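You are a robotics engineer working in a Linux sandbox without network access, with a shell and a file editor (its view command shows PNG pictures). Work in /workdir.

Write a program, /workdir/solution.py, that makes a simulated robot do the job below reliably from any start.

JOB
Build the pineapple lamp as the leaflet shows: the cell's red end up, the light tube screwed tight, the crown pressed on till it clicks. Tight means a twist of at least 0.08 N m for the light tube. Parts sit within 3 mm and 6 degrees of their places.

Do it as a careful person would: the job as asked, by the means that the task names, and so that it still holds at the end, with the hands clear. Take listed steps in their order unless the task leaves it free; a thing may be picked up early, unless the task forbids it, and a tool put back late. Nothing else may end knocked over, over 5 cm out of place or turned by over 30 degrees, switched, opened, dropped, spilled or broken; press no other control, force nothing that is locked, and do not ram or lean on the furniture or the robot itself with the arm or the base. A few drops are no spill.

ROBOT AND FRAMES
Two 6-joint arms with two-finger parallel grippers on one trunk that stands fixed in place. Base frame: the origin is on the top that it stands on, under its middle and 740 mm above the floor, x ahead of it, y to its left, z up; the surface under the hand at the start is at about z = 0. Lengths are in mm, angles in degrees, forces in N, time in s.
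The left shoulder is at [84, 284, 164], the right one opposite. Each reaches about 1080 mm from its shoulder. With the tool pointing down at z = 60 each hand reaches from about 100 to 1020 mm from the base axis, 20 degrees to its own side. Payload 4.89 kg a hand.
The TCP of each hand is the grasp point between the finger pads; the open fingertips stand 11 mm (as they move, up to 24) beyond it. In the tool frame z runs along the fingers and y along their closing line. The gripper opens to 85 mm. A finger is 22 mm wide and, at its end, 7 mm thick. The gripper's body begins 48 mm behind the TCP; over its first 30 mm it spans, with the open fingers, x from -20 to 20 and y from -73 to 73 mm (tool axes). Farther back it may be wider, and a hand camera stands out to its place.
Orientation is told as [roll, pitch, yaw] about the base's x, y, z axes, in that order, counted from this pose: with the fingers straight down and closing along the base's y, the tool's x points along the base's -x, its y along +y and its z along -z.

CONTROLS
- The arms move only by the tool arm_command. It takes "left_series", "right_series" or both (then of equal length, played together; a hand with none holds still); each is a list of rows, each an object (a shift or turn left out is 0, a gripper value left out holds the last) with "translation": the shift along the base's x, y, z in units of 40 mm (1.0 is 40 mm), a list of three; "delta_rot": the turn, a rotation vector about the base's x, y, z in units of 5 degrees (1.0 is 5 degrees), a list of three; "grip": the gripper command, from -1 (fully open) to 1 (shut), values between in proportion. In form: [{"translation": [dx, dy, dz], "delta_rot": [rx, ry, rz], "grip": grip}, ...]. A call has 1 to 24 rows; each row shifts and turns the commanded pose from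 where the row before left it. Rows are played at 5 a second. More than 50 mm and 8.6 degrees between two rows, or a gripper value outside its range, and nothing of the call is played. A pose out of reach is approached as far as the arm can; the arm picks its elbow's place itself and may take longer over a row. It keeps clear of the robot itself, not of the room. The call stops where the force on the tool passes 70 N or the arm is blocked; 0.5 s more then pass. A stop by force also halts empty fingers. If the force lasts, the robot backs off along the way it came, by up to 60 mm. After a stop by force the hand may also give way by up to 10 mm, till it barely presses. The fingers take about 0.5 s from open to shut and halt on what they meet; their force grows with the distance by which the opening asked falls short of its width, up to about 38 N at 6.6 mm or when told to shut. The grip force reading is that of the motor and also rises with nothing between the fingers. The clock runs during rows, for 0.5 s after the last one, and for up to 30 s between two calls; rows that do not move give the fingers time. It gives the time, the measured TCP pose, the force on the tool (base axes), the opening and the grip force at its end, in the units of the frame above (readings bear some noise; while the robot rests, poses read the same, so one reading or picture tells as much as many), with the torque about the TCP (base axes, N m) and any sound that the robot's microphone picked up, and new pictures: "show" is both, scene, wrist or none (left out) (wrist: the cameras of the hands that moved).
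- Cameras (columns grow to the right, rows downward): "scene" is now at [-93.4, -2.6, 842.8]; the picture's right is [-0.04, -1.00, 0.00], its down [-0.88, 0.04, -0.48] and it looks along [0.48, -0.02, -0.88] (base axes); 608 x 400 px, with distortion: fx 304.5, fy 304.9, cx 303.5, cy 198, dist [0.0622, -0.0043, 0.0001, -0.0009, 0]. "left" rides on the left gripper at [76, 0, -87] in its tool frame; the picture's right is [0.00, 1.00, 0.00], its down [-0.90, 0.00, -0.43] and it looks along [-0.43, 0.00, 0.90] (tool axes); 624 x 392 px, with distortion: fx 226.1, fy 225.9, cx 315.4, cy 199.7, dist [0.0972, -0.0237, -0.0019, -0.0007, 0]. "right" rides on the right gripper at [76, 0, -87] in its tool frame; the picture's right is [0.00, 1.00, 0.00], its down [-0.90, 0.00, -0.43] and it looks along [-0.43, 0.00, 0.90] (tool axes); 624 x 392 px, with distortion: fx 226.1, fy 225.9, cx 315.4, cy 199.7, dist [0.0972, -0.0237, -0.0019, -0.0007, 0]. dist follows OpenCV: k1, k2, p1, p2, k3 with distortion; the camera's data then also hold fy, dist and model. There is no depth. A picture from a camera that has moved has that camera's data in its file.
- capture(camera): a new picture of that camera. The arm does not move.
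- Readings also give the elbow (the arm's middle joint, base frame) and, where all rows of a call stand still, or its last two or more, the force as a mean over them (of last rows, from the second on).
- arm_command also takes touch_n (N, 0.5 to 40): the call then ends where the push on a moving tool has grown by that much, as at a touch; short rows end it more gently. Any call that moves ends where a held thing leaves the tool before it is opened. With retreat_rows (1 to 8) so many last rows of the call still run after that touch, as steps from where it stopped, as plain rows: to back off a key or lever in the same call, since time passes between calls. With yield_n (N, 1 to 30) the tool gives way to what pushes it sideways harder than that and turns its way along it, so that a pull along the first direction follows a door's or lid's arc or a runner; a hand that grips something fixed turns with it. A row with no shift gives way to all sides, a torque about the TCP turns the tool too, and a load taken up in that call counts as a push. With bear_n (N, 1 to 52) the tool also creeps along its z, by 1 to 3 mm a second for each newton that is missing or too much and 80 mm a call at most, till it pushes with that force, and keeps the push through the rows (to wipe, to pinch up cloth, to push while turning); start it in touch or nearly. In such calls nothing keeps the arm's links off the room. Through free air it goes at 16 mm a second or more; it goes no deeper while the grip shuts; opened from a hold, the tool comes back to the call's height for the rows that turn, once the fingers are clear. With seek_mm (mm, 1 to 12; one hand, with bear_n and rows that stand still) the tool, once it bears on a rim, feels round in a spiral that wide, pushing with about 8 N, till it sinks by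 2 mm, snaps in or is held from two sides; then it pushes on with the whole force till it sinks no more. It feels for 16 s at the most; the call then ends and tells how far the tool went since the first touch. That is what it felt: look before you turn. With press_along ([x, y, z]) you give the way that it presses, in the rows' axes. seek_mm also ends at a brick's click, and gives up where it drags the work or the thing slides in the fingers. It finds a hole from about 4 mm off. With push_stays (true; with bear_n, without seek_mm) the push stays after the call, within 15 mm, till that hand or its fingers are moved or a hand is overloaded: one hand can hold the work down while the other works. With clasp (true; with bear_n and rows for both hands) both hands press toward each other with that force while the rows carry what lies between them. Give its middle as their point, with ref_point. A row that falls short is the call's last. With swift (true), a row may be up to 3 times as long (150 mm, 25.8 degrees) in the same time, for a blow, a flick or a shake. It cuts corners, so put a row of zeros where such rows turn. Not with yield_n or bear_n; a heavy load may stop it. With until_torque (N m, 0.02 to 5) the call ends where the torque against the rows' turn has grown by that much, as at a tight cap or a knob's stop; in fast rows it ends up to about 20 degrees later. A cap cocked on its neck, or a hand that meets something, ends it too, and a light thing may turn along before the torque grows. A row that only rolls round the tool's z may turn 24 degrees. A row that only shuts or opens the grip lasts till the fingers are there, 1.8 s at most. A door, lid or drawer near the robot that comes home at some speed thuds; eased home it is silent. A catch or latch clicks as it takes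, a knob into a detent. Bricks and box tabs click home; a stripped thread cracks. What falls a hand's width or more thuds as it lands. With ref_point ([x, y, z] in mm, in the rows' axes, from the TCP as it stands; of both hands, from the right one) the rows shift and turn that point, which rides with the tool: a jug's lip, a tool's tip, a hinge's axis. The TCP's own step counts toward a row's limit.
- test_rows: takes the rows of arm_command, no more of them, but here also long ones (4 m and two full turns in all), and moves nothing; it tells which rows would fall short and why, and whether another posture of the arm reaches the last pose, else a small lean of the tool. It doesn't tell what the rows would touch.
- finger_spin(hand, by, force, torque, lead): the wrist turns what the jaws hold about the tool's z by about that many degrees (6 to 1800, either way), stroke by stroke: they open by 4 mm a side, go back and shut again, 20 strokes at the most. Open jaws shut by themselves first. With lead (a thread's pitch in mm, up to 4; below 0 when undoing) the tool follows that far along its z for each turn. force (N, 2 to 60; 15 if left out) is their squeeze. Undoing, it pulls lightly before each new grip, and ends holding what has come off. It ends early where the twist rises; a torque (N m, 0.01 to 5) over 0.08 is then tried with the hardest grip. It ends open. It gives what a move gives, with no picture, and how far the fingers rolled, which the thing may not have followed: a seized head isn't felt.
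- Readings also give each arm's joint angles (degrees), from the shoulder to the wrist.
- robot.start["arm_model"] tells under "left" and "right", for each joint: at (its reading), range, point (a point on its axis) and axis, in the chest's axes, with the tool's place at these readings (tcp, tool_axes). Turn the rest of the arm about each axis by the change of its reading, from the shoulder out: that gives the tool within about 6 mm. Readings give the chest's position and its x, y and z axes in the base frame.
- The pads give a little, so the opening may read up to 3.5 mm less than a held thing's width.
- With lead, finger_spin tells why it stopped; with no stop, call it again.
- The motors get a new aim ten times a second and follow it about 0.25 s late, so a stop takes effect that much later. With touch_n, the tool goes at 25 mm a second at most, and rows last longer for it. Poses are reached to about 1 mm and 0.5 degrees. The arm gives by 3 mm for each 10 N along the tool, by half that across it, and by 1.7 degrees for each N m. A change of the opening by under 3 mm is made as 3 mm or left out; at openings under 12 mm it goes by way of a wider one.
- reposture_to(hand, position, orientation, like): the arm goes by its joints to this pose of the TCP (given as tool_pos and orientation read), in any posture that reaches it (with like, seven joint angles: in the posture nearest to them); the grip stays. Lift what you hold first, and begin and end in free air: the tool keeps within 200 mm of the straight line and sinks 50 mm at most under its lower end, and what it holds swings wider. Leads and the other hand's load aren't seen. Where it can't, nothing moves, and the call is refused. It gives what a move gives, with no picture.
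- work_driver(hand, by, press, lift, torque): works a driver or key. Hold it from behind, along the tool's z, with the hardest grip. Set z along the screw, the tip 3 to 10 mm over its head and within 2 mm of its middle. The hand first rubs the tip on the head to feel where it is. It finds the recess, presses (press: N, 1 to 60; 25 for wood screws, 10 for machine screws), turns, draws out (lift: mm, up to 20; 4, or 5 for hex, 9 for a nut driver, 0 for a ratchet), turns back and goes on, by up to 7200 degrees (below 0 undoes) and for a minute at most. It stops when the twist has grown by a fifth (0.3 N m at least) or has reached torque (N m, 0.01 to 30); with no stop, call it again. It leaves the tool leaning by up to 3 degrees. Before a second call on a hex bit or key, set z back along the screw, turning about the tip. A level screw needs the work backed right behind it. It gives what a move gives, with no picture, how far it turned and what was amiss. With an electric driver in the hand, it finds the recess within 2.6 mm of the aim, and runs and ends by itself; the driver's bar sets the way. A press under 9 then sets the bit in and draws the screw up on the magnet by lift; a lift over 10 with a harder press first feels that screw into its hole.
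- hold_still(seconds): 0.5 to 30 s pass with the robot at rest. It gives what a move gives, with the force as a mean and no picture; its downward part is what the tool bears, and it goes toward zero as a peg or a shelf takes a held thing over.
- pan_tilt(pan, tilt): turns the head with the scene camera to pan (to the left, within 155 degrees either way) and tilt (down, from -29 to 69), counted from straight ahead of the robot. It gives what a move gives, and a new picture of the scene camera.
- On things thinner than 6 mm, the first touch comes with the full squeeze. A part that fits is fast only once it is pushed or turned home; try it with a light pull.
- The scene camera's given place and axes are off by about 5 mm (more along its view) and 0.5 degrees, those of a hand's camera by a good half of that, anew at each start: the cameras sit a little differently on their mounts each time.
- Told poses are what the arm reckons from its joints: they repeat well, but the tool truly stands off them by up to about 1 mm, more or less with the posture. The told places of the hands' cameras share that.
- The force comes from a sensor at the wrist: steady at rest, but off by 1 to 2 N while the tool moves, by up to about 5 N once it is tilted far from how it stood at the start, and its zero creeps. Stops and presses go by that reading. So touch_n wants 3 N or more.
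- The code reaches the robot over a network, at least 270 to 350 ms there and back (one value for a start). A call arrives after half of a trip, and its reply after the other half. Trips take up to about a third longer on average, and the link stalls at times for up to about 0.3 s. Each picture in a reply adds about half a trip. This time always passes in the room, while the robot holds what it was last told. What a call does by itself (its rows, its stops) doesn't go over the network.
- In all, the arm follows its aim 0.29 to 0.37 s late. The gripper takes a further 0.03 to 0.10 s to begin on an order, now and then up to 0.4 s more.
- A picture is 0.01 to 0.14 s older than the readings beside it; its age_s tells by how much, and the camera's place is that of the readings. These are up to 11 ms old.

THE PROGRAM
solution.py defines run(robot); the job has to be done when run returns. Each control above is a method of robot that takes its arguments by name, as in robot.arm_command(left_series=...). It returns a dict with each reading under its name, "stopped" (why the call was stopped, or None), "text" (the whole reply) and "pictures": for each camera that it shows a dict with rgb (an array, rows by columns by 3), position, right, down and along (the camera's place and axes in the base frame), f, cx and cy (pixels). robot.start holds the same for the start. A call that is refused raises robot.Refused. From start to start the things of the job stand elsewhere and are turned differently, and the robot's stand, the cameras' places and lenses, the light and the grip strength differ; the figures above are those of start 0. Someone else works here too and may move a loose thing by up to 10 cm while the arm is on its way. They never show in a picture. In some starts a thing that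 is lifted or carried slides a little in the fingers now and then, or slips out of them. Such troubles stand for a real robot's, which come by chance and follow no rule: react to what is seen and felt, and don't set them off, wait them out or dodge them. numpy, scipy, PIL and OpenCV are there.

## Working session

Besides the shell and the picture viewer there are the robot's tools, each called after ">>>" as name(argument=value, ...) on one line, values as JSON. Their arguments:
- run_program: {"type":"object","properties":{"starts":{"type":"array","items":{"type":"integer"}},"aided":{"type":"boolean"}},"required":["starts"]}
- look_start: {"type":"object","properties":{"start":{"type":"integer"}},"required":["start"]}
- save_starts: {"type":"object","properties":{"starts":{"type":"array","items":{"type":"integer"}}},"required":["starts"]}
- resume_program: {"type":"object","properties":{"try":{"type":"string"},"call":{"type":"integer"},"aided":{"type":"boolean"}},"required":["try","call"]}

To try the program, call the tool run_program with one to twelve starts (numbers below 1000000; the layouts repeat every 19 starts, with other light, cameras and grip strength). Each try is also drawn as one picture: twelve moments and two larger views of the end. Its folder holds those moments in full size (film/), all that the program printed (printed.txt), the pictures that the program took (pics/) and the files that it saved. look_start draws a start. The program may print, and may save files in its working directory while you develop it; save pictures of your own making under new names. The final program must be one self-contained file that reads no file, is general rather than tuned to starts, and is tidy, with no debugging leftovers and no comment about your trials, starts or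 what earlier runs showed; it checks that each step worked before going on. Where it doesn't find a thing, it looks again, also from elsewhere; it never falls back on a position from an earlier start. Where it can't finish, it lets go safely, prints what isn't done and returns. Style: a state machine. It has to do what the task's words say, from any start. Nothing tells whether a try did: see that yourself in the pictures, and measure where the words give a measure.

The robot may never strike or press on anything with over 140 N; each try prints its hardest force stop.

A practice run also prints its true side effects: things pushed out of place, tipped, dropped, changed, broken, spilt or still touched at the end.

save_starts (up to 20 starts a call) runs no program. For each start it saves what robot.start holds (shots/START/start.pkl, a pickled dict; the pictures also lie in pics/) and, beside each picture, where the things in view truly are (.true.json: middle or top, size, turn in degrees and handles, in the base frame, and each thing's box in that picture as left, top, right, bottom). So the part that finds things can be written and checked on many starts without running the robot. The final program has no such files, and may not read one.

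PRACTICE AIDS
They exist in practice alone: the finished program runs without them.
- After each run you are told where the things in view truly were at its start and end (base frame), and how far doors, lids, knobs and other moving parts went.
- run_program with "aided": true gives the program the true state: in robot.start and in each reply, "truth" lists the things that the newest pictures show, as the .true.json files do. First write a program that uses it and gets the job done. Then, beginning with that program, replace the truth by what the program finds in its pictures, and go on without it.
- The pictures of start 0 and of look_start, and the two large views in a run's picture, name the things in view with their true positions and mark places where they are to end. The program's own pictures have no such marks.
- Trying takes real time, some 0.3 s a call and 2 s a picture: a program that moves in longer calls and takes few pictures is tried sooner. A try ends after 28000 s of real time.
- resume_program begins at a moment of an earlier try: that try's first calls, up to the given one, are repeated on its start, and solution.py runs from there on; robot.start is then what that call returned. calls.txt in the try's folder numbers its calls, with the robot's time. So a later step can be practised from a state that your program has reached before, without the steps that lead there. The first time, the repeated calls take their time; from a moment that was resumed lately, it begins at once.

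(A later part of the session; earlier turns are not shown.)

>>> run_program(starts=[103,104,105,106,107,108,109,110,111,112,113,114])

```text
start 103: the program ran to its end; ended at 597 s after 306 calls; force stops 0; side effects: none; picture: runs/019_start103/film.png
truly, at the start (base frame, mm): lamp foot middle [136.0, -119.0, 17.0], turned 94.0 degrees; lamp cell middle [447.0, -70.0, 25.0], turned 103.0 degrees; orange crystal ring middle [297.0, -164.0, 12.0], turned -68.0 degrees; yellow crystal ring middle [332.0, 188.0, 12.0], turned -5.0 degrees; green crystal ring middle [310.0, 50.0, 12.0], turned -112.0 degrees; leaf collar middle [402.0, 14.0, 10.0], turned -60.0 degrees; light tube middle [360.0, 391.0, 15.0], turned 144.0 degrees; leaf crown middle [213.0, 192.0, 15.0], turned 109.0 degrees; leaflet middle [637.0, 84.0, 133.0], turned -86.0 degrees; sealed bead pot middle [710.0, 510.0, 39.0], turned -90.0 degrees; sealed bead pot middle [700.0, -360.0, 39.0], turned -90.0 degrees; sealed bead pot middle [690.0, 600.0, 39.0], turned -90.0 degrees
truly, at the end (base frame, mm): lamp foot middle [137.0, -118.0, 17.0], turned 92.0 degrees; orange crystal ring middle [137.0, -118.0, 36.0], turned -86.0 degrees; yellow crystal ring middle [136.0, -118.0, 60.0], turned -67.0 degrees; green crystal ring middle [136.0, -118.0, 84.0], turned -145.0 degrees; leaf collar middle [136.0, -118.0, 106.0], turned -129.0 degrees; leaf crown middle [136.0, -118.0, 137.0], turned -154.0 degrees
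The cell is fitted.
The light tube is fitted.
The orange ring is fitted.
The yellow ring is fitted.
The green ring is fitted.
The leaf collar is fitted.
The leaf crown is fitted.
The lamp is built.
calls 306 real 638 cpu 43

start 104: the program ran to its end; ended at 631 s after 326 calls; force stops 0; side effects: none; picture: runs/019_start104/film.png
truly, at the start (base frame, mm): lamp foot middle [199.0, 112.0, 17.0], turned 8.0 degrees; lamp cell middle [350.0, 59.0, 25.0], turned 129.0 degrees; orange crystal ring middle [400.0, -72.0, 12.0], turned 104.0 degrees; yellow crystal ring middle [276.0, 233.0, 12.0], turned -159.0 degrees; green crystal ring middle [418.0, -221.0, 12.0], turned 94.0 degrees; leaf collar middle [447.0, 313.0, 10.0], turned 125.0 degrees; light tube middle [378.0, 174.0, 15.0], turned 3.0 degrees; leaf crown middle [156.0, 6.0, 15.0], turned -139.0 degrees; leaflet middle [608.0, 97.0, 133.0], turned -89.0 degrees; sealed bead pot middle [710.0, 510.0, 39.0], turned -90.0 degrees; sealed bead pot middle [700.0, -360.0, 39.0], turned -90.0 degrees; sealed bead pot middle [690.0, 600.0, 39.0], turned -90.0 degrees
truly, at the end (base frame, mm): lamp foot middle [199.0, 112.0, 17.0], turned 11.0 degrees; orange crystal ring middle [200.0, 112.0, 36.0], turned 134.0 degrees; yellow crystal ring middle [199.0, 112.0, 60.0], turned -160.0 degrees; green crystal ring middle [199.0, 112.0, 84.0], turned 139.0 degrees; leaf collar middle [199.0, 112.0, 106.0], turned 150.0 degrees; leaf crown middle [199.0, 112.0, 137.0], turned 151.0 degrees
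The cell is fitted.
The light tube is fitted.
The orange ring is fitted.
Setback: the yellow ring is not between the pads
The yellow ring is fitted.
The green ring is fitted.
The leaf collar is fitted.
The leaf crown is fitted.
The lamp is built.
calls 326 real 652 cpu 51

start 105: the program ran to its end; ended at 632 s after 324 calls; force stops 0; side effects: none; picture: runs/019_start105/film.png
truly, at the start (base frame, mm): lamp foot middle [2.0, 128.0, 17.0], turned 109.0 degrees; lamp cell middle [142.0, 299.0, 25.0], turned -12.0 degrees; orange crystal ring middle [258.0, 136.0, 12.0], turned -119.0 degrees; yellow crystal ring middle [235.0, -144.0, 12.0], turned 156.0 degrees; green crystal ring middle [154.0, 62.0, 12.0], turned -33.0 degrees; leaf collar middle [264.0, -2.0, 10.0], turned -116.0 degrees; light tube middle [351.0, 262.0, 15.0], turned 48.0 degrees; leaf crown middle [107.0, -30.0, 15.0], turned 145.0 degrees; leaflet middle [443.0, -38.0, 133.0], turned -91.0 degrees; sealed bead pot middle [560.0, 510.0, 39.0], turned -90.0 degrees; sealed bead pot middle [540.0, 600.0, 39.0], turned -90.0 degrees
truly, at the end (base frame, mm): lamp foot middle [3.0, 127.0, 17.0], turned 116.0 degrees; orange crystal ring middle [3.0, 127.0, 36.0], turned -74.0 degrees; yellow crystal ring middle [3.0, 127.0, 60.0], turned 142.0 degrees; green crystal ring middle [3.0, 127.0, 84.0], turned -48.0 degrees; leaf collar middle [3.0, 128.0, 106.0], turned -165.0 degrees; leaf crown middle [3.0, 127.0, 137.0], turned -119.0 degrees
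The cell is fitted.
The light tube is fitted.
The orange ring is fitted.
The yellow ring is fitted.
The green ring is fitted.
The leaf collar is fitted.
The leaf crown is fitted.
The lamp is built.
calls 324 real 664 cpu 47

start 106: the program ran to its end; ended at 610 s after 315 calls; force stops 0; side effects: none; picture: runs/019_start106/film.png
truly, at the start (base frame, mm): lamp foot middle [122.0, 83.0, 17.0], turned 109.0 degrees; lamp cell middle [269.0, 117.0, 25.0], turned 131.0 degrees; orange crystal ring middle [251.0, -186.0, 12.0], turned 53.0 degrees; yellow crystal ring middle [278.0, 29.0, 12.0], turned 48.0 degrees; green crystal ring middle [111.0, -62.0, 12.0], turned 119.0 degrees; leaf collar middle [141.0, 243.0, 10.0], turned 16.0 degrees; leaf crown middle [26.0, -162.0, 15.0], turned 48.0 degrees; sealed bead pot middle [560.0, 510.0, 39.0], turned -90.0 degrees; sealed bead pot middle [540.0, 600.0, 39.0], turned -90.0 degrees; leaflet middle [456.0, 155.0, 133.0], turned -93.0 degrees; sealed bead pot middle [550.0, -360.0, 39.0], turned -90.0 degrees
truly, at the end (base frame, mm): lamp foot middle [121.0, 84.0, 17.0], turned 107.0 degrees; yellow crystal ring middle [121.0, 84.0, 60.0], turned 79.0 degrees; green crystal ring middle [122.0, 84.0, 84.0], turned 90.0 degrees; leaf collar middle [122.0, 84.0, 106.0], turned 30.0 degrees; leaf crown middle [121.0, 84.0, 137.0], turned -15.0 degrees
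The cell is fitted.
The light tube is fitted.
The orange ring is fitted.
The yellow ring is fitted.
The green ring is fitted.
The leaf collar is fitted.
The leaf crown is fitted.
The lamp is built.
calls 315 real 658 cpu 46

start 107: the program ran to its end; ended at 484 s after 251 calls; force stops 0; side effects: none; picture: runs/019_start107/film.png
truly, at the start (base frame, mm): lamp foot middle [242.0, -59.0, 17.0], turned -177.0 degrees; lamp cell middle [237.0, 229.0, 25.0], turned 125.0 degrees; orange crystal ring middle [384.0, 124.0, 12.0], turned 10.0 degrees; yellow crystal ring middle [228.0, -168.0, 12.0], turned -135.0 degrees; green crystal ring middle [347.0, -13.0, 12.0], turned 78.0 degrees; leaf collar middle [196.0, 106.0, 10.0], turned 43.0 degrees; light tube middle [451.0, -3.0, 15.0], turned -127.0 degrees; leaf crown middle [305.0, -279.0, 15.0], turned 20.0 degrees; sealed bead pot middle [700.0, -460.0, 39.0], turned -90.0 degrees; leaflet middle [630.0, -35.0, 133.0], turned -94.0 degrees; sealed bead pot middle [710.0, 410.0, 39.0], turned -90.0 degrees; sealed bead pot middle [690.0, 500.0, 39.0], turned -90.0 degrees
truly, at the end (base frame, mm): lamp foot middle [242.0, -58.0, 17.0], turned 167.0 degrees; orange crystal ring middle [241.0, -58.0, 36.0], turned 9.0 degrees; yellow crystal ring middle [241.0, -58.0, 60.0], turned -120.0 degrees; green crystal ring middle [242.0, -58.0, 84.0], turned 63.0 degrees; leaf collar middle [242.0, -58.0, 106.0], turned 45.0 degrees; light tube middle [242.0, -58.0, 71.0], turned 58.0 degrees; leaf crown middle [242.0, -58.0, 137.0], turned -44.0 degrees
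The cell is fitted.
The light tube is fitted.
The orange ring is fitted.
The yellow ring is fitted.
The green ring is fitted.
The leaf collar is fitted.
The leaf crown is fitted.
The lamp is built.
calls 251 real 520 cpu 38

start 108: the program ran to its end; ended at 583 s after 309 calls; force stops 0; side effects: none; picture: runs/019_start108/film.png
truly, at the start (base frame, mm): lamp foot middle [303.0, 259.0, 17.0], turned -160.0 degrees; lamp cell middle [133.0, 247.0, 25.0], turned -62.0 degrees; orange crystal ring middle [373.0, -200.0, 12.0], turned 83.0 degrees; yellow crystal ring middle [30.0, -146.0, 12.0], turned -101.0 degrees; green crystal ring middle [286.0, -264.0, 12.0], turned 88.0 degrees; leaf collar middle [241.0, 126.0, 10.0], turned 141.0 degrees; light tube middle [270.0, -106.0, 15.0], turned -92.0 degrees; leaf crown middle [132.0, -254.0, 15.0], turned -117.0 degrees; sealed bead pot middle [610.0, 410.0, 39.0], turned -90.0 degrees; leaflet middle [525.0, -36.0, 133.0], turned -90.0 degrees; sealed bead pot middle [590.0, 500.0, 39.0], turned -90.0 degrees; sealed bead pot middle [600.0, -460.0, 39.0], turned -90.0 degrees
truly, at the end (base frame, mm): lamp foot middle [305.0, 259.0, 17.0], turned -160.0 degrees; orange crystal ring middle [306.0, 259.0, 36.0], turned -129.0 degrees; yellow crystal ring middle [306.0, 260.0, 60.0], turned -26.0 degrees; green crystal ring middle [306.0, 260.0, 84.0], turned 147.0 degrees; leaf collar middle [305.0, 260.0, 106.0], turned 179.0 degrees; leaf crown middle [305.0, 259.0, 137.0], turned -64.0 degrees
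The cell is fitted.
The light tube is fitted.
The orange ring is fitted.
The yellow ring is fitted.
The green ring is fitted.
The leaf collar is fitted.
The leaf crown is fitted.
The lamp is built.
calls 309 real 640 cpu 38

start 109: the program ran to its end; ended at 552 s after 290 calls; force stops 0; side effects: none; picture: runs/019_start109/film.png
truly, at the start (base frame, mm): lamp foot middle [185.0, 136.0, 17.0], turned -73.0 degrees; lamp cell middle [286.0, -11.0, 25.0], turned -141.0 degrees; orange crystal ring middle [403.0, -136.0, 12.0], turned -105.0 degrees; yellow crystal ring middle [409.0, -294.0, 12.0], turned -171.0 degrees; green crystal ring middle [417.0, 18.0, 12.0], turned 55.0 degrees; leaf collar middle [302.0, -317.0, 10.0], turned -119.0 degrees; light tube middle [299.0, 126.0, 15.0], turned -98.0 degrees; leaf crown middle [266.0, -127.0, 15.0], turned 148.0 degrees; leaflet middle [634.0, -40.0, 133.0], turned -95.0 degrees; sealed bead pot middle [710.0, 310.0, 39.0], turned -90.0 degrees; sealed bead pot middle [690.0, 400.0, 39.0], turned -90.0 degrees
truly, at the end (base frame, mm): lamp foot middle [186.0, 139.0, 17.0], turned -73.0 degrees; orange crystal ring middle [186.0, 140.0, 36.0], turned -59.0 degrees; yellow crystal ring middle [187.0, 140.0, 60.0], turned -107.0 degrees; green crystal ring middle [187.0, 140.0, 84.0], turned 85.0 degrees; leaf collar middle [186.0, 139.0, 106.0], turned -30.0 degrees; light tube middle [186.0, 139.0, 71.0], turned 79.0 degrees; leaf crown middle [186.0, 139.0, 137.0], turned -16.0 degrees
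The cell is fitted.
The light tube is fitted.
The orange ring is fitted.
The yellow ring is fitted.
The green ring is fitted.
The leaf collar is fitted.
The leaf crown is fitted.
The lamp is built.
calls 290 real 625 cpu 37

start 110: the program ran to its end; ended at 584 s after 300 calls; force stops 0; side effects: none; picture: runs/019_start110/film.png
truly, at the start (base frame, mm): lamp foot middle [224.0, 212.0, 17.0], turned -170.0 degrees; lamp cell middle [254.0, 339.0, 25.0], turned 147.0 degrees; orange crystal ring middle [273.0, -211.0, 12.0], turned 85.0 degrees; yellow crystal ring middle [102.0, 158.0, 12.0], turned 70.0 degrees; green crystal ring middle [221.0, 59.0, 12.0], turned -176.0 degrees; leaf collar middle [407.0, 199.0, 10.0], turned 174.0 degrees; light tube middle [305.0, 395.0, 15.0], turned 172.0 degrees; leaf crown middle [335.0, -26.0, 15.0], turned -94.0 degrees; leaflet middle [608.0, 150.0, 133.0], turned -93.0 degrees; sealed bead pot middle [660.0, 560.0, 39.0], turned -90.0 degrees; sealed bead pot middle [640.0, 650.0, 39.0], turned -90.0 degrees; sealed bead pot middle [650.0, -310.0, 39.0], turned -90.0 degrees
truly, at the end (base frame, mm): lamp foot middle [226.0, 212.0, 17.0], turned -179.0 degrees; orange crystal ring middle [226.0, 212.0, 36.0], turned 130.0 degrees; yellow crystal ring middle [226.0, 212.0, 60.0], turned 96.0 degrees; green crystal ring middle [226.0, 212.0, 84.0], turned -146.0 degrees; leaf collar middle [226.0, 212.0, 106.0], turned 165.0 degrees; leaf crown middle [226.0, 212.0, 137.0], turned -93.0 degrees
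The cell is fitted.
The light tube is fitted.
The orange ring is fitted.
The yellow ring is fitted.
The green ring is fitted.
The leaf collar is fitted.
The leaf crown is fitted.
The lamp is built.
calls 300 real 625 cpu 47

start 111: the program ran to its end; ended at 726 s after 379 calls; force stops 0; side effects: none; picture: runs/019_start111/film.png
truly, at the start (base frame, mm): lamp foot middle [152.0, 6.0, 17.0], turned -169.0 degrees; lamp cell middle [120.0, 154.0, 25.0], turned -85.0 degrees; orange crystal ring middle [124.0, -255.0, 12.0], turned 107.0 degrees; yellow crystal ring middle [329.0, 8.0, 12.0], turned 116.0 degrees; green crystal ring middle [207.0, -127.0, 12.0], turned -85.0 degrees; leaf collar middle [336.0, 148.0, 10.0], turned -10.0 degrees; light tube middle [276.0, 261.0, 15.0], turned -119.0 degrees; leaf crown middle [345.0, -128.0, 15.0], turned 59.0 degrees; leaflet middle [552.0, -26.0, 133.0], turned -93.0 degrees; sealed bead pot middle [650.0, -410.0, 39.0], turned -90.0 degrees; sealed bead pot middle [660.0, 460.0, 39.0], turned -90.0 degrees
truly, at the end (base frame, mm): lamp foot middle [133.0, -64.0, 17.0], turned -162.0 degrees; orange crystal ring middle [133.0, -63.0, 36.0], turned 62.0 degrees; yellow crystal ring middle [133.0, -63.0, 60.0], turned 103.0 degrees; green crystal ring middle [133.0, -63.0, 84.0], turned -72.0 degrees; leaf collar middle [132.0, -63.0, 106.0], turned -59.0 degrees; leaf crown middle [133.0, -63.0, 137.0], turned 29.0 degrees
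The cell is fitted.
The light tube is fitted.
The orange ring is fitted.
Setback: the left arm stopped: stopped in row 4 (left hand): the held thing left the tool; the commanded pose is now the measured one
Setback: the left arm stopped: stopped in row 5 (left hand): the held thing left the tool; the commanded pose is now the measured one
Setback: the left arm stopped: stopped in row 6 (left hand): the held thing left the tool; the commanded pose is now the measured one
The yellow ring is fitted.
The green ring is fitted.
The leaf collar is fitted.
The leaf crown is fitted.
The lamp is built.
calls 379 real 752 cpu 56

start 112: the program ran to its end; ended at 525 s after 269 calls; force stops 0; side effects: none; picture: runs/019_start112/film.png
truly, at the start (base frame, mm): lamp foot middle [231.0, 35.0, 17.0], turned 34.0 degrees; lamp cell middle [312.0, 163.0, 25.0], turned -142.0 degrees; orange crystal ring middle [202.0, -105.0, 12.0], turned -26.0 degrees; yellow crystal ring middle [445.0, -90.0, 12.0], turned 148.0 degrees; green crystal ring middle [241.0, 314.0, 12.0], turned 11.0 degrees; leaf collar middle [414.0, 142.0, 10.0], turned -94.0 degrees; light tube middle [347.0, 278.0, 15.0], turned -39.0 degrees; leaf crown middle [248.0, 182.0, 15.0], turned 172.0 degrees; sealed bead pot middle [660.0, 560.0, 39.0], turned -90.0 degrees; sealed bead pot middle [640.0, 650.0, 39.0], turned -90.0 degrees; leaflet middle [600.0, 206.0, 133.0], turned -78.0 degrees; sealed bead pot middle [650.0, -310.0, 39.0], turned -90.0 degrees; sealed bead pot middle [630.0, 930.0, 39.0], turned -90.0 degrees
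truly, at the end (base frame, mm): lamp foot middle [194.0, 76.0, 17.0], turned 36.0 degrees; orange crystal ring middle [194.0, 76.0, 36.0], turned -12.0 degrees; yellow crystal ring middle [194.0, 76.0, 60.0], turned 178.0 degrees; green crystal ring middle [194.0, 76.0, 84.0], turned 13.0 degrees; leaf collar middle [194.0, 76.0, 106.0], turned -76.0 degrees; light tube middle [194.0, 76.0, 71.0], turned 47.0 degrees; leaf crown middle [194.0, 76.0, 137.0], turned -33.0 degrees
The cell is fitted.
The light tube is fitted.
The orange ring is fitted.
The yellow ring is fitted.
The green ring is fitted.
The leaf collar is fitted.
The leaf crown is fitted.
The lamp is built.
calls 269 real 591 cpu 43

start 113: the program ran to its end; ended at 619 s after 302 calls; force stops 0; side effects: none; picture: runs/019_start113/film.png
truly, at the start (base frame, mm): lamp foot middle [224.0, 121.0, 17.0], turned -104.0 degrees; lamp cell middle [-6.0, 83.0, 25.0], turned -97.0 degrees; orange crystal ring middle [209.0, -228.0, 12.0], turned -162.0 degrees; yellow crystal ring middle [32.0, 214.0, 12.0], turned 130.0 degrees; green crystal ring middle [121.0, -10.0, 12.0], turned -72.0 degrees; light tube middle [102.0, 137.0, 15.0], turned -175.0 degrees; leaf crown middle [210.0, -135.0, 15.0], turned 28.0 degrees; leaflet middle [427.0, 16.0, 133.0], turned -91.0 degrees; sealed bead pot middle [550.0, -360.0, 39.0], turned -90.0 degrees; sealed bead pot middle [560.0, 510.0, 39.0], turned -90.0 degrees; sealed bead pot middle [540.0, 600.0, 39.0], turned -90.0 degrees
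truly, at the end (base frame, mm): lamp foot middle [225.0, 121.0, 17.0], turned -102.0 degrees; lamp cell middle [225.0, 121.0, 33.0], turned -113.0 degrees; orange crystal ring middle [224.0, 121.0, 36.0], turned -168.0 degrees; yellow crystal ring middle [224.0, 121.0, 60.0], turned 115.0 degrees; green crystal ring middle [224.0, 121.0, 84.0], turned -162.0 degrees; leaf collar middle [224.0, 122.0, 106.0], turned -30.0 degrees; light tube middle [225.0, 121.0, 71.0], turned -111.0 degrees; leaf crown middle [225.0, 121.0, 137.0], turned -31.0 degrees
The cell is fitted.
Setback: the left arm stopped: stopped in row 4 (left hand): the held thing left the tool; the commanded pose is now the measured one
The light tube is fitted.
The orange ring is fitted.
The yellow ring is fitted.
The green ring is fitted.
The leaf collar is fitted.
The leaf crown is fitted.
The lamp is built.
calls 302 real 631 cpu 49

start 114: the program ran to its end; ended at 637 s after 337 calls; force stops 0; side effects: none; picture: runs/019_start114/film.png
truly, at the start (base frame, mm): lamp foot middle [384.0, 133.0, 17.0], turned -9.0 degrees; lamp cell middle [388.0, -114.0, 25.0], turned 85.0 degrees; orange crystal ring middle [405.0, -186.0, 12.0], turned -75.0 degrees; yellow crystal ring middle [205.0, -203.0, 12.0], turned 139.0 degrees; green crystal ring middle [196.0, 42.0, 12.0], turned 53.0 degrees; leaf collar middle [400.0, 272.0, 10.0], turned -31.0 degrees; light tube middle [255.0, 195.0, 15.0], turned 60.0 degrees; leaf crown middle [344.0, -40.0, 15.0], turned -71.0 degrees; leaflet middle [603.0, 151.0, 133.0], turned -92.0 degrees; sealed bead pot middle [710.0, 510.0, 39.0], turned -90.0 degrees; sealed bead pot middle [700.0, -360.0, 39.0], turned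 -90.0 degrees; sealed bead pot middle [690.0, 600.0, 39.0], turned -90.0 degrees
truly, at the end (base frame, mm): lamp foot middle [386.0, 132.0, 17.0], turned -13.0 degrees; orange crystal ring middle [386.0, 132.0, 36.0], turned -45.0 degrees; yellow crystal ring middle [387.0, 132.0, 60.0], turned 168.0 degrees; green crystal ring middle [386.0, 132.0, 84.0], turned 68.0 degrees; leaf collar middle [386.0, 132.0, 106.0], turned -75.0 degrees; leaf crown middle [386.0, 132.0, 137.0], turned -131.0 degrees
The cell is fitted.
The light tube is fitted.
The orange ring is fitted.
The yellow ring is fitted.
The green ring is fitted.
The leaf collar is fitted.
Setback: the leaf crown does not go in
The leaf crown is fitted.
The lamp is built.
calls 337 real 721 cpu 43
```

```bash
cd /workdir && awk '/FIND yellow/{f=1} f' runs/019_start111/log.txt | cut -c1-210 | head -120
```

```text
== FIND yellow ring cpu 25
   159 t329 l n8 [330.3, 7.9, 114.9] [-0.1, -0.1, -44.7] F [0.2, 0.0, 0.3] T [0.01, 0.03, 0.01] o 84.8 0.0  
   view 22 left
   update 5 leaflet [463. -17.] []
== PICK yellow ring cpu 26
   grasp left FIT [330.   8.  25. -45.   0.] 0
   161 t332 l n1 [330.2, 7.8, 115.1] [-0.1, -0.1, -44.7] F [0.4, -0.1, 0.2] T [0.02, 0.07, 0.01] o 72.0 0.1  
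   163 t334 l n2 [329.1, 7.9, 90.8] [-0.1, -0.1, -44.7] F [0.4, 0.5, 0.3] T [-0.07, 0.06, 0.01] o 72.0 0.1  
   view 23 left
   update 5 leaflet [464. -16.] []
   165 t338 l n1 [329.3, 8.2, 70.5] [-0.1, -0.1, -45.2] F [0.2, -0.2, -0.1] T [0.02, 0.03, 0.01] o 72.0 0.0  
   166 t341 l n11 touch_n=5 [329.3, 8.2, 24.5] [-0.1, -0.1, -45.2] F [0.1, 0.3, 0.4] T [-0.03, 0.02, 0.01] o 72.0 0.1  
   167 t343 l n1 [329.3, 8.2, 24.9] [-0.1, -0.1, -45.2] F [-0.1, 0.6, 0.6] T [-0.04, -0.02, 0.0] o 56.0 49.9  
   168 t345 l n4 [328.7, 8.4, 90.9] [-0.1, -0.1, -45.2] F [0.1, 0.1, -0.8] T [-0.02, 0.01, -0.02] o 27.2 3.9  stopped in row 4 (left hand): the held thing left the tool; the commanded pose is now the measured o
!! the left arm stopped: stopped in row 4 (left hand): the held thing left the tool; the commanded pose is now the measured one
== RECOVER yellow ring cpu 28
   169 t346 l n3 [328.7, 8.4, 90.8] [-0.2, -0.1, -45.2] F [0.2, -0.1, -0.8] T [0.01, 0.03, -0.03] o 0.0 36.9  
   170 t348 l n1 [328.7, 8.4, 90.8] [-0.2, -0.1, -45.2] F [0.1, 0.2, -0.5] T [-0.02, 0.02, -0.03] o 72.0 0.1  
   171 t351 l n10 [328.7, 8.3, 219.5] [-0.2, -0.1, -45.2] F [-0.1, 0.4, -0.5] T [-0.06, 0.0, -0.02] o 72.0 0.0  
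== SURVEY yellow ring cpu 28
   173 t357 l n24 [116.6, 776.1, 379.8] [-0.2, 0.1, 96.7] F [0.3, 0.1, -0.3] T [-0.01, 0.05, -0.01] o 72.0 0.1  
   174 t360 l n8 [-190.8, 769.6, 379.9] [-0.4, 0.0, 140.0] F [0.3, 0.2, 0.1] T [-0.02, 0.05, -0.02] o 72.0 0.0  
   view 24 None
   update 5 leaflet [470.  -9.] ['green ring [ 216.1 -114.1   12. ] t0 h0', 'yellow ring [335.6  25.7  12. ] t0 h0', 'lamp foot [141.5 -51.6  12. ] t0 h0', 'leaf collar [345.4 163.5   9.1] t0 h0', 'leaf crown [
== FIND yellow ring cpu 30
   177 t369 l n24 [415.9, 289.5, 247.1] [0.1, -0.2, -8.0] F [0.0, 0.4, -0.3] T [-0.07, 0.0, 0.0] o 72.0 0.1  
   178 t372 l n8 [333.1, 25.1, 115.1] [0.1, 0.0, -45.2] F [0.4, 0.0, 0.1] T [0.01, 0.07, 0.0] o 72.0 0.1  
   179 t373 l n1 [333.3, 25.2, 115.2] [0.1, -0.1, -45.2] F [0.3, 0.4, 0.0] T [-0.05, 0.06, -0.01] o 85.1 0.1  
   view 25 left
   update 5 leaflet [462. -18.] ['yellow ring [328.1  11.6  12. ] t0 h0', 'green ring [ 207.9 -128.4   12. ] t0 h0', 'leaf collar [335.5 148.1   9.1] t0 h0', 'lamp foot [131.7 -65.5  12. ] t0 h0', 'leaf crown [
== PICK yellow ring cpu 31
   grasp left FIT [328.  12.  25. -45.   0.] 0
   181 t376 l n1 [333.3, 25.1, 115.1] [0.1, -0.1, -45.2] F [0.2, 0.4, 0.5] T [-0.05, 0.05, 0.0] o 72.0 0.1  
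   183 t378 l n2 [328.1, 11.1, 91.0] [0.1, -0.1, -45.2] F [0.5, 0.5, 0.3] T [-0.07, 0.09, 0.0] o 72.0 0.1  
   view 26 left
   update 5 leaflet [463. -17.] []
   185 t381 l n1 [327.6, 10.8, 70.9] [0.1, -0.1, -45.2] F [0.1, 0.1, 0.3] T [0.0, 0.03, 0.0] o 72.0 0.0  
   186 t385 l n11 touch_n=5 [327.9, 11.1, 24.7] [0.1, -0.1, -45.2] F [0.0, 0.2, 0.2] T [-0.03, 0.0, 0.0] o 72.0 0.2  
   187 t387 l n1 [327.8, 11.1, 24.9] [0.1, -0.1, -45.2] F [0.0, -0.1, 0.2] T [0.01, 0.01, 0.0] o 55.7 50.0  
   188 t389 l n4 [327.7, 11.4, 91.0] [0.0, 0.0, -45.2] F [0.1, 0.2, -0.9] T [-0.04, 0.02, -0.03] o 55.7 50.4  
== ALIGN yellow ring cpu 33
   190 t391 l n9 [285.2, -15.0, 156.9] [0.5, -0.1, -48.7] F [0.2, 0.6, 0.1] T [-0.09, 0.04, -0.01] o 0.0 41.1 thud stopped in row 5 (left hand): the held thing left the tool; the commanded pose is now the measu
!! the left arm stopped: stopped in row 5 (left hand): the held thing left the tool; the commanded pose is now the measured one
== RECOVER yellow ring cpu 33
   191 t393 l n3 [285.4, -15.1, 156.9] [0.3, -0.2, -48.7] F [0.4, 0.5, 0.1] T [-0.07, 0.06, -0.01] o 0.0 41.3  
   192 t394 l n1 [285.4, -15.1, 156.8] [0.3, -0.2, -48.7] F [0.6, 1.0, 0.1] T [-0.14, 0.09, -0.01] o 72.3 0.1  
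   193 t397 l n6 [285.0, -14.7, 219.5] [-0.1, 0.0, -48.7] F [0.0, 0.1, -0.5] T [-0.01, 0.01, -0.03] o 72.3 0.0  
== SURVEY yellow ring cpu 33
   195 t403 l n24 [125.2, 770.0, 379.9] [-0.3, -0.4, 95.7] F [0.0, 0.5, 0.1] T [-0.06, 0.03, -0.02] o 72.3 0.0  
   196 t406 l n8 [-190.7, 771.1, 379.8] [-0.2, -0.3, 140.2] F [0.3, 0.4, 0.1] T [-0.06, 0.03, 0.0] o 72.3 0.1  
   view 27 None
   update 5 leaflet [470.  -9.] ['green ring [ 216.1 -114.1   12. ] t0 h0', 'yellow ring [348.4  37.9  12. ] t0 h0', 'lamp foot [141.5 -51.6  12. ] t0 h0', 'leaf collar [345.2 163.5   9.1] t0 h0', 'leaf crown [
== FIND yellow ring cpu 35
   199 t415 l n24 [422.5, 302.4, 247.6] [0.6, 0.0, 3.7] F [0.1, 0.5, -0.1] T [-0.09, 0.01, -0.01] o 72.3 0.1  
   200 t418 l n8 [348.8, 38.8, 115.7] [0.1, -0.3, -30.2] F [0.2, 0.5, 0.0] T [-0.08, 0.05, 0.01] o 72.3 0.2  
   201 t419 l n1 [349.3, 37.9, 115.1] [0.2, -0.2, -30.2] F [0.0, 0.3, 0.3] T [-0.05, 0.02, 0.0] o 85.1 0.0  
   view 28 left
   update 5 leaflet [462. -18.] ['yellow ring [341.   23.8  12. ] t0 h0', 'leaf collar [335.6 148.4   9.1] t0 h0', 'green ring [ 208.1 -128.2   12. ] t0 h0', 'leaf crown [ 345.7 -129.3   14.8] t84 h-30', 'lamp 
== PICK yellow ring cpu 36
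   grasp left FIT [341.  24.  25. -45.   0.] 0
   203 t423 l n1 [349.3, 37.9, 115.1] [0.2, -0.2, -30.2] F [0.5, 0.4, 0.3] T [-0.05, 0.08, 0.0] o 72.3 0.1  
   205 t425 l n3 [341.5, 24.5, 91.0] [0.1, 0.2, -45.1] F [0.0, 1.1, 0.5] T [-0.16, 0.01, 0.01] o 72.3 0.0  
   view 29 left
   update 4 leaflet [463. -17.] []
   207 t427 l n1 [342.1, 24.3, 71.5] [0.0, 0.2, -45.0] F [0.4, 0.2, 0.1] T [-0.03, 0.06, 0.01] o 72.3 0.1  
   208 t431 l n11 touch_n=5 [341.9, 24.0, 25.1] [0.0, 0.2, -45.0] F [0.5, 0.5, -0.2] T [-0.07, 0.08, -0.01] o 72.3 0.1  
   209 t433 l n1 [341.8, 24.1, 25.4] [0.0, 0.2, -45.1] F [0.5, 0.5, -0.1] T [-0.06, 0.06, 0.0] o 55.7 49.3  
   210 t434 l n4 [341.5, 24.4, 91.1] [0.0, 0.2, -45.0] F [0.2, 0.2, -1.1] T [-0.03, 0.04, -0.02] o 55.7 50.2  
== ALIGN yellow ring cpu 37
   212 t437 l n9 [257.9, -28.4, 157.7] [0.2, 0.3, -51.8] F [0.2, 0.4, -0.1] T [-0.05, 0.05, 0.0] o 0.0 41.0 thud stopped in row 6 (left hand): the held thing left the tool; the commanded pose is now the measure
!! the left arm stopped: stopped in row 6 (left hand): the held thing left the tool; the commanded pose is now the measured one
== RECOVER yellow ring cpu 37
   213 t438 l n3 [257.9, -28.5, 157.6] [0.1, 0.3, -51.9] F [0.2, 0.2, -0.1] T [-0.03, 0.05, 0.0] o 0.0 41.0  
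   214 t440 l n1 [257.9, -28.5, 157.5] [0.1, 0.3, -51.9] F [0.5, 0.7, -0.1] T [-0.09, 0.08, -0.01] o 72.3 0.2  
   215 t442 l n6 [257.9, -28.5, 219.9] [0.1, 0.3, -51.9] F [0.1, 0.1, -0.2] T [-0.01, 0.03, -0.02] o 72.3 0.1  
== SURVEY yellow ring cpu 37
   217 t449 l n24 [130.1, 765.1, 380.2] [-0.2, 0.0, 95.3] F [0.5, 0.3, -0.2] T [-0.03, 0.07, 0.0] o 72.3 0.0  
   218 t452 l n8 [-189.9, 770.1, 380.7] [0.1, -0.2, 139.9] F [0.4, 0.2, -0.5] T [-0.02, 0.05, -0.01] o 72.3 0.1  
   view 30 None
   update 5 leaflet [470.  -9.] ['yellow ring [337.3  22.4  12. ] t0 h0', 'green ring [ 216.1 -114.1   12. ] t0 h0', 'lamp foot [141.5 -51.6  12. ] t0 h0', 'leaf collar [345.4 163.8   9.1] t0 h0', 'leaf crown [
== FIND yellow ring cpu 39
   221 t461 l n24 [420.7, 290.4, 247.8] [0.2, 0.2, -8.3] F [-0.3, 0.5, -0.1] T [-0.09, -0.03, 0.01] o 72.3 0.1  
   222 t463 l n8 [337.5, 23.6, 115.5] [0.0, 0.2, -45.1] F [0.3, 0.5, 0.4] T [-0.07, 0.06, 0.0] o 72.3 0.1  
   223 t464 l n1 [337.6, 23.8, 115.5] [0.0, 0.1, -45.1] F [0.0, 0.7, 0.1] T [-0.1, 0.02, 0.0] o 85.1 0.0  
   view 31 left
   update 4 leaflet [462. -18.] ['yellow ring [329.8   8.1  12. ] t0 h0', 'green ring [ 208.1 -128.    12. ] t0 h0', 'leaf collar [335.8 148.3   9.1] t0 h0', 'lamp foot [132.  -65.2  12. ] t0 h0']
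== PICK yellow ring cpu 40
   grasp left FIT [330.   8.  25. -45.   0.] 0
   225 t468 l n1 [337.6, 23.8, 115.5] [0.0, 0.1, -45.1] F [-0.1, 0.9, 0.3] T [-0.12, 0.01, 0.0] o 72.3 0.1  
   227 t470 l n2 [330.7, 9.4, 91.3] [0.0, 0.1, -45.1] F [0.5, 0.4, 0.3] T [-0.06, 0.07, 0.03] o 72.3 0.0  
   view 32 left
   update 4 leaflet [463. -16.] []
   229 t473 l n1 [329.8, 9.2, 71.7] [0.0, 0.1, -45.1] F [0.0, -0.1, 0.1] T [0.01, 0.01, 0.0] o 72.3 0.2  
   230 t476 l n11 touch_n=5 [329.9, 8.5, 25.7] [0.0, 0.1, -45.1] F [-0.4, 0.1, 0.3] T [0.0, -0.05, 0.02] o 72.3 0.1  
   231 t478 l n1 [329.9, 8.5, 26.1] [-0.1, 0.1, -45.1] F [0.2, -0.1, 0.2] T [-0.02, 0.0, 0.0] o 56.8 49.7  
   232 t480 l n4 [329.9, 8.6, 91.9] [-0.1, 0.1, -45.1] F [-0.1, 0.6, -0.8] T [-0.08, -0.02, -0.01] o 56.8 49.9  
== ALIGN yellow ring cpu 42
   234 t483 l n9 [149.3, -96.0, 159.1] [-0.3, 0.1, -60.0] F [0.4, 0.2, -0.4] T [-0.02, 0.07, 0.0] o 56.0 47.0  
   view 33 left
   in_hand yellow ring [ 0.35 -0.   26.27] slip [ 0.1  -0.    0.17] -0.1 0.74
   locate lamp foot [132.8 -64.2  12. ] t0 h0
== INSERT yellow ring cpu 42
   236 t486 l n3 [133.3, -64.3, 158.7] [0.1, -0.1, -60.5] F [0.3, -0.1, -0.5] T [0.01, 0.03, -0.01] o 56.0 47.1  
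   237 t490 l n24 touch_n=5 [133.2, -64.2, 116.8] [0.1, -0.2, -60.5] F [-0.6, -0.3, -0.8] T [0.01, 0.0, -0.01] o 55.7 46.6  stopped in row 16 (left hand): the force on the tool changed by as much as was asked; 
   gap 42.5
   gap 42.5
   gap 42.5
   238 t491 l n1 [133.2, -64.3, 120.4] [0.1, -0.2, -60.5] F [0.2, 0.3, -1.1] T [-0.03, 0.02, -0.01] o 55.7 46.3  
   239 t492 l n2 [134.2, -64.4, 120.3] [0.1, -0.2, -60.5] F [0.1, 0.4, -0.8] T [-0.06, 0.02, -0.01] o 55.7 46.0  
   240 t494 l n19 touch_n=5 [134.2, -64.4, 118.2] [0.1, -0.1, -60.5] F [-1.5, 0.2, -0.1] T [-0.03, 0.03, 0.0] o 55.7 46.1  stopped in row 3 (left hand): the force on the tool changed by as much as was asked; th
   gap 43.9
   gap 43.9
   gap 43.9
   241 t495 l n1 [134.2, -63.4, 121.2] [0.1, -0.2, -60.5] F [0.5, 0.3, -1.0] T [-0.06, 0.07, 0.0] o 55.7 46.4  
   242 t496 l n2 [134.2, -63.5, 121.2] [0.1, -0.2, -60.5] F [0.3, 0.3, -0.8] T [-0.06, 0.04, -0.01] o 55.7 45.7  
   243 t498 l n20 touch_n=5 [133.7, -63.9, 117.9] [0.0, -0.1, -60.5] F [-1.1, -0.2, -0.1] T [-0.08, 0.04, -0.01] o 55.7 46.3  stopped in row 4 (left hand): the force on the tool changed by as much as was asked;
   gap 43.6
   gap 43.6
   gap 43.6
   244 t499 l n1 [133.9, -62.8, 121.4] [0.1, -0.1, -60.5] F [0.1, 0.7, -0.7] T [-0.1, 0.03, -0.01] o 55.7 46.4  
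```

```bash
cd /workdir && awk '/FIND leaf crown/{f=1} f' runs/019_start114/log.txt | grep -v 'n[12] \[' | cut -c1-190 | uniq | head -120
```

```text
== FIND leaf crown cpu 37
   231 t462 l n6 [346.1, -39.7, 114.4] [0.1, 0.0, -45.0] F [-0.2, -1.1, -0.6] T [0.15, 0.03, 0.01] o 85.2 0.1  
   view 34 left
   update 2 leaflet [512. 158.] []
== PICK leaf crown cpu 37
   grasp left FIT [348. -39.  29.  20. -35.] 49
   235 t468 l n10 [348.3, -38.4, 94.6] [-0.2, -35.0, 19.6] F [-1.4, -2.2, -0.6] T [0.25, -0.2, 0.12] o 52.4 0.0  
   view 35 left
   update 2 leaflet [517. 172.] []
   238 t473 l n11 touch_n=5 [348.3, -38.4, 28.2] [-0.2, -35.0, 19.6] F [-1.3, -2.5, -0.4] T [0.25, -0.15, 0.16] o 52.4 0.1  
   240 t477 l n4 [349.0, -38.1, 94.3] [-0.2, -34.9, 19.9] F [-1.8, -2.4, -1.3] T [0.31, -0.3, 0.12] o 24.0 37.9  
== ALIGN leaf crown cpu 38
   242 t482 l n14 [457.6, 68.6, 159.8] [0.0, 49.1, -45.2] F [-1.6, -2.2, -0.5] T [0.23, -0.03, -0.28] o 24.0 37.6  
   view 36 left
   in_hand leaf crown [-11.87   0.    28.29] slip [-0.11 -0.   -0.04] -0.4 0.58
   update 1 leaflet [507. 157.] []
   locate lamp foot [386.3 132.4  12. ] t0 h0
== INSERT leaf crown cpu 39
   244 t485 l n6 [396.9, 123.4, 159.4] [0.0, 48.4, -45.1] F [-0.7, -2.0, -0.4] T [0.21, 0.04, -0.21] o 24.0 37.8  
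   245 t488 l n13 touch_n=5 [396.3, 123.1, 142.8] [-0.1, 48.4, -45.2] F [-1.4, -1.6, -1.1] T [0.19, 0.07, -0.17] o 24.0 37.7  stopped in row 8 (left hand): the force on the tool changed by a
   gap 8.2
   248 t492 l n8 touch_n=5 [396.9, 123.3, 143.5] [-0.1, 48.5, -45.2] F [-2.2, -1.7, 0.3] T [0.18, 0.02, -0.22] o 24.0 37.5  stopped in row 3 (left hand): the force on the tool changed by as 
   gap 8.9
   251 t496 l n8 touch_n=5 [396.9, 124.2, 144.0] [-0.1, 48.5, -45.2] F [-2.3, -2.2, -0.6] T [0.23, -0.01, -0.27] o 24.0 37.7  stopped in row 3 (left hand): the force on the tool changed by a
   gap 9.4
   254 t501 l n8 touch_n=5 [396.0, 123.7, 143.4] [-0.1, 48.4, -45.2] F [-1.4, -2.9, -0.3] T [0.25, 0.02, -0.27] o 24.0 37.9  stopped in row 3 (left hand): the force on the tool changed by as
   gap 8.8
   257 t505 l n8 touch_n=5 [395.1, 123.1, 143.2] [-0.1, 48.4, -45.2] F [-1.2, -2.0, -0.3] T [0.2, -0.04, -0.27] o 24.0 38.3  stopped in row 4 (left hand): the force on the tool changed by as
   gap 8.6
   260 t509 l n8 touch_n=5 [396.1, 122.7, 143.1] [-0.1, 48.5, -45.2] F [-1.3, -0.9, -1.2] T [0.19, 0.07, -0.19] o 24.0 37.6  stopped in row 3 (left hand): the force on the tool changed by as
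   gap 8.5
   263 t514 l n8 touch_n=5 [396.9, 122.9, 143.5] [-0.1, 48.5, -45.2] F [-1.8, -2.3, -0.1] T [0.28, 0.08, -0.25] o 24.0 37.2  stopped in row 4 (left hand): the force on the tool changed by as
   gap 8.9
   266 t518 l n8 touch_n=5 [398.7, 123.7, 145.3] [-0.1, 48.5, -45.2] F [-0.9, -2.7, 0.1] T [0.32, 0.09, -0.28] o 24.0 37.5  stopped in row 3 (left hand): the force on the tool changed by as 
   gap 10.7
   269 t522 l n9 touch_n=5 [398.7, 125.0, 145.4] [-0.1, 48.5, -45.2] F [-1.8, -1.7, 0.4] T [0.26, 0.03, -0.23] o 24.0 37.7  stopped in row 3 (left hand): the force on the tool changed by as 
   gap 10.8
   272 t526 l n9 touch_n=5 [397.2, 126.0, 145.2] [-0.1, 48.5, -45.2] F [-0.6, -2.0, 0.2] T [0.23, 0.06, -0.18] o 24.0 37.6  stopped in row 3 (left hand): the force on the tool changed by as 
   gap 10.6
   275 t530 l n9 touch_n=5 [395.8, 125.9, 145.3] [-0.1, 48.5, -45.2] F [-2.2, -2.1, -0.2] T [0.29, 0.01, -0.32] o 24.0 38.2  stopped in row 3 (left hand): the force on the tool changed by as
   gap 10.7
   278 t535 l n9 touch_n=5 [394.9, 124.6, 144.4] [-0.1, 48.4, -45.2] F [-1.5, -2.8, -0.4] T [0.26, -0.03, -0.32] o 24.0 37.2  stopped in row 4 (left hand): the force on the tool changed by a
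   gap 9.8
   281 t539 l n8 touch_n=5 [394.1, 123.6, 144.3] [-0.1, 48.4, -45.2] F [-0.6, -1.9, -0.2] T [0.17, 0.03, -0.19] o 24.0 37.7  stopped in row 3 (left hand): the force on the tool changed by as
   gap 9.7
   284 t544 l n8 touch_n=5 [395.2, 122.3, 143.4] [0.0, 48.4, -45.1] F [-1.0, -0.3, 0.1] T [0.06, -0.05, -0.17] o 24.0 37.5  stopped in row 4 (left hand): the force on the tool changed by as 
   gap 8.8
   287 t548 l n8 touch_n=5 [395.8, 121.4, 144.1] [0.0, 48.5, -45.1] F [-0.9, -1.1, -0.4] T [0.28, 0.07, -0.23] o 24.0 37.7  stopped in row 3 (left hand): the force on the tool changed by as 
   gap 9.5
   290 t552 l n8 touch_n=5 [396.6, 121.9, 143.6] [0.0, 48.5, -45.2] F [-1.2, -1.1, -0.2] T [0.24, 0.09, -0.23] o 24.0 37.3  stopped in row 4 (left hand): the force on the tool changed by as 
   gap 9.0
   293 t556 l n8 touch_n=5 [398.7, 121.8, 145.2] [-0.1, 48.5, -45.2] F [-1.1, -2.2, 0.5] T [0.25, 0.03, -0.24] o 24.0 37.6  stopped in row 3 (left hand): the force on the tool changed by as 
   gap 10.6
!! the leaf crown does not go in
== RECOVER leaf crown cpu 39
   295 t559 l n3 [398.6, 121.9, 148.2] [-0.1, 48.5, -45.2] F [-1.9, -1.5, -0.7] T [0.19, -0.04, -0.26] o 24.0 38.0  
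   296 t561 l n6 [398.6, 121.9, 219.9] [-0.1, 48.5, -45.2] F [-1.5, -1.6, -1.1] T [0.23, 0.02, -0.22] o 24.0 37.6  
== SURVEY leaf crown cpu 39
   298 t565 l n10 [300.9, 380.2, 159.1] [0.1, 0.1, -0.1] F [-1.1, -1.3, 0.0] T [0.18, -0.13, -0.03] o 24.0 37.5  
   view 37 None
   update 1 leaflet [523. 141.] ['lamp foot [401.6 123.6  12. ] t0 h0']
== SET_DOWN leaf crown cpu 40
   301 t571 l n10 [322.5, -7.6, 93.7] [0.2, 48.4, -29.7] F [-1.5, -0.1, -1.2] T [0.08, 0.05, -0.11] o 24.0 37.4  
   view 38 left
   update 1 leaflet [523. 141.] ['lamp foot [386.9 134.   12. ] t0 h0']
   in_hand leaf crown [-12.02  -0.    28.17] slip [-0.15 -0.   -0.12] -0.1 0.59
   303 t577 l n13 touch_n=5 [321.9, -7.4, 36.0] [-0.2, 48.9, -30.0] F [-1.7, -1.5, -0.4] T [0.18, -0.04, -0.23] o 24.0 37.6  
   304 t579 l n8 touch_n=5 [321.6, -7.2, 27.3] [-0.1, 48.9, -30.0] F [-1.3, -1.3, 0.6] T [0.15, 0.0, -0.18] o 24.0 37.4  stopped in row 7 (left hand): the force on the tool changed by as muc
   306 t583 l n5 [321.6, -7.1, 93.0] [-0.2, 48.9, -30.0] F [-1.7, -1.1, -1.1] T [0.16, 0.02, -0.21] o 52.8 0.0  
== FIND leaf crown cpu 41
   308 t586 l n8 [310.2, -1.0, 115.3] [-0.2, 0.3, -45.1] F [-0.8, -1.3, -0.6] T [0.15, -0.09, 0.02] o 52.8 0.0  
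   view 39 left
   update 2 leaflet [513. 153.] []
== PICK leaf crown cpu 41
   grasp left FIT [320.  -7.  28. -31.  45.] 45
   313 t593 l n7 [319.9, -6.7, 95.1] [0.3, 45.0, -30.6] F [-1.8, -0.8, -0.2] T [0.09, -0.08, -0.16] o 52.4 0.1  
   view 40 left
   update 2 leaflet [513. 153.] []
   316 t598 l n11 touch_n=5 [319.8, -6.6, 28.6] [0.2, 45.0, -30.6] F [-2.0, -1.5, -0.2] T [0.18, -0.09, -0.23] o 52.4 0.0  
   318 t602 l n4 [319.9, -6.4, 94.1] [0.3, 45.0, -30.2] F [-1.0, -1.3, -0.9] T [0.17, 0.07, -0.18] o 24.0 37.8  
== ALIGN leaf crown cpu 42
   320 t605 l n8 [465.8, 88.0, 161.2] [0.0, 45.2, -30.1] F [-1.9, -1.1, -0.4] T [0.11, -0.07, -0.19] o 24.0 37.7  
   view 41 left
   in_hand leaf crown [-11.97   0.    28.57] slip [0.14 0.   0.09] 0.5 0.54
   locate lamp foot [386.3 132.4  12. ] t0 h0
== INSERT leaf crown cpu 43
   322 t608 l n5 [397.0, 126.0, 160.9] [0.0, 45.1, -30.1] F [-1.2, -2.5, -0.6] T [0.28, -0.01, -0.28] o 24.0 37.7  
   323 t611 l n13 touch_n=5 [396.9, 126.7, 136.8] [0.0, 45.5, -30.1] F [-1.3, -1.3, 3.1] T [0.23, 0.1, -0.19] o 23.6 37.2  stopped in row 12 (left hand): the force on the tool changed by as 
   gap 1.2
== PRESS leaf crown cpu 43
== RELEASE leaf crown cpu 43
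   330 t622 l n5 [397.0, 126.3, 211.1] [0.0, 45.4, -30.0] F [-1.0, -1.1, -0.9] T [0.15, 0.06, -0.15] o 52.4 0.1  
== VERIFY leaf crown cpu 43
   332 t625 l n10 [349.7, 153.7, 256.3] [0.0, -25.1, -30.0] F [-0.9, -0.9, -1.5] T [0.07, -0.17, 0.07] o 52.4 0.1  
   view 42 left
   locate lamp foot [386.3 131.7  12. ] t0 h0
   on_lamp leaf crown 0.3 0.49
== FINISH None cpu 43
   336 t635 l n24 [-64.5, 734.4, 380.0] [-0.1, -3.2, 119.5] F [-0.4, -1.5, 0.5] T [0.19, -0.01, -0.03] o 85.2 0.0  
   337 t637 l n4 [-188.9, 770.5, 378.9] [0.1, 0.2, 140.2] F [-0.7, -1.4, 0.2] T [0.21, -0.07, 0.0] o 85.2 0.0  
```

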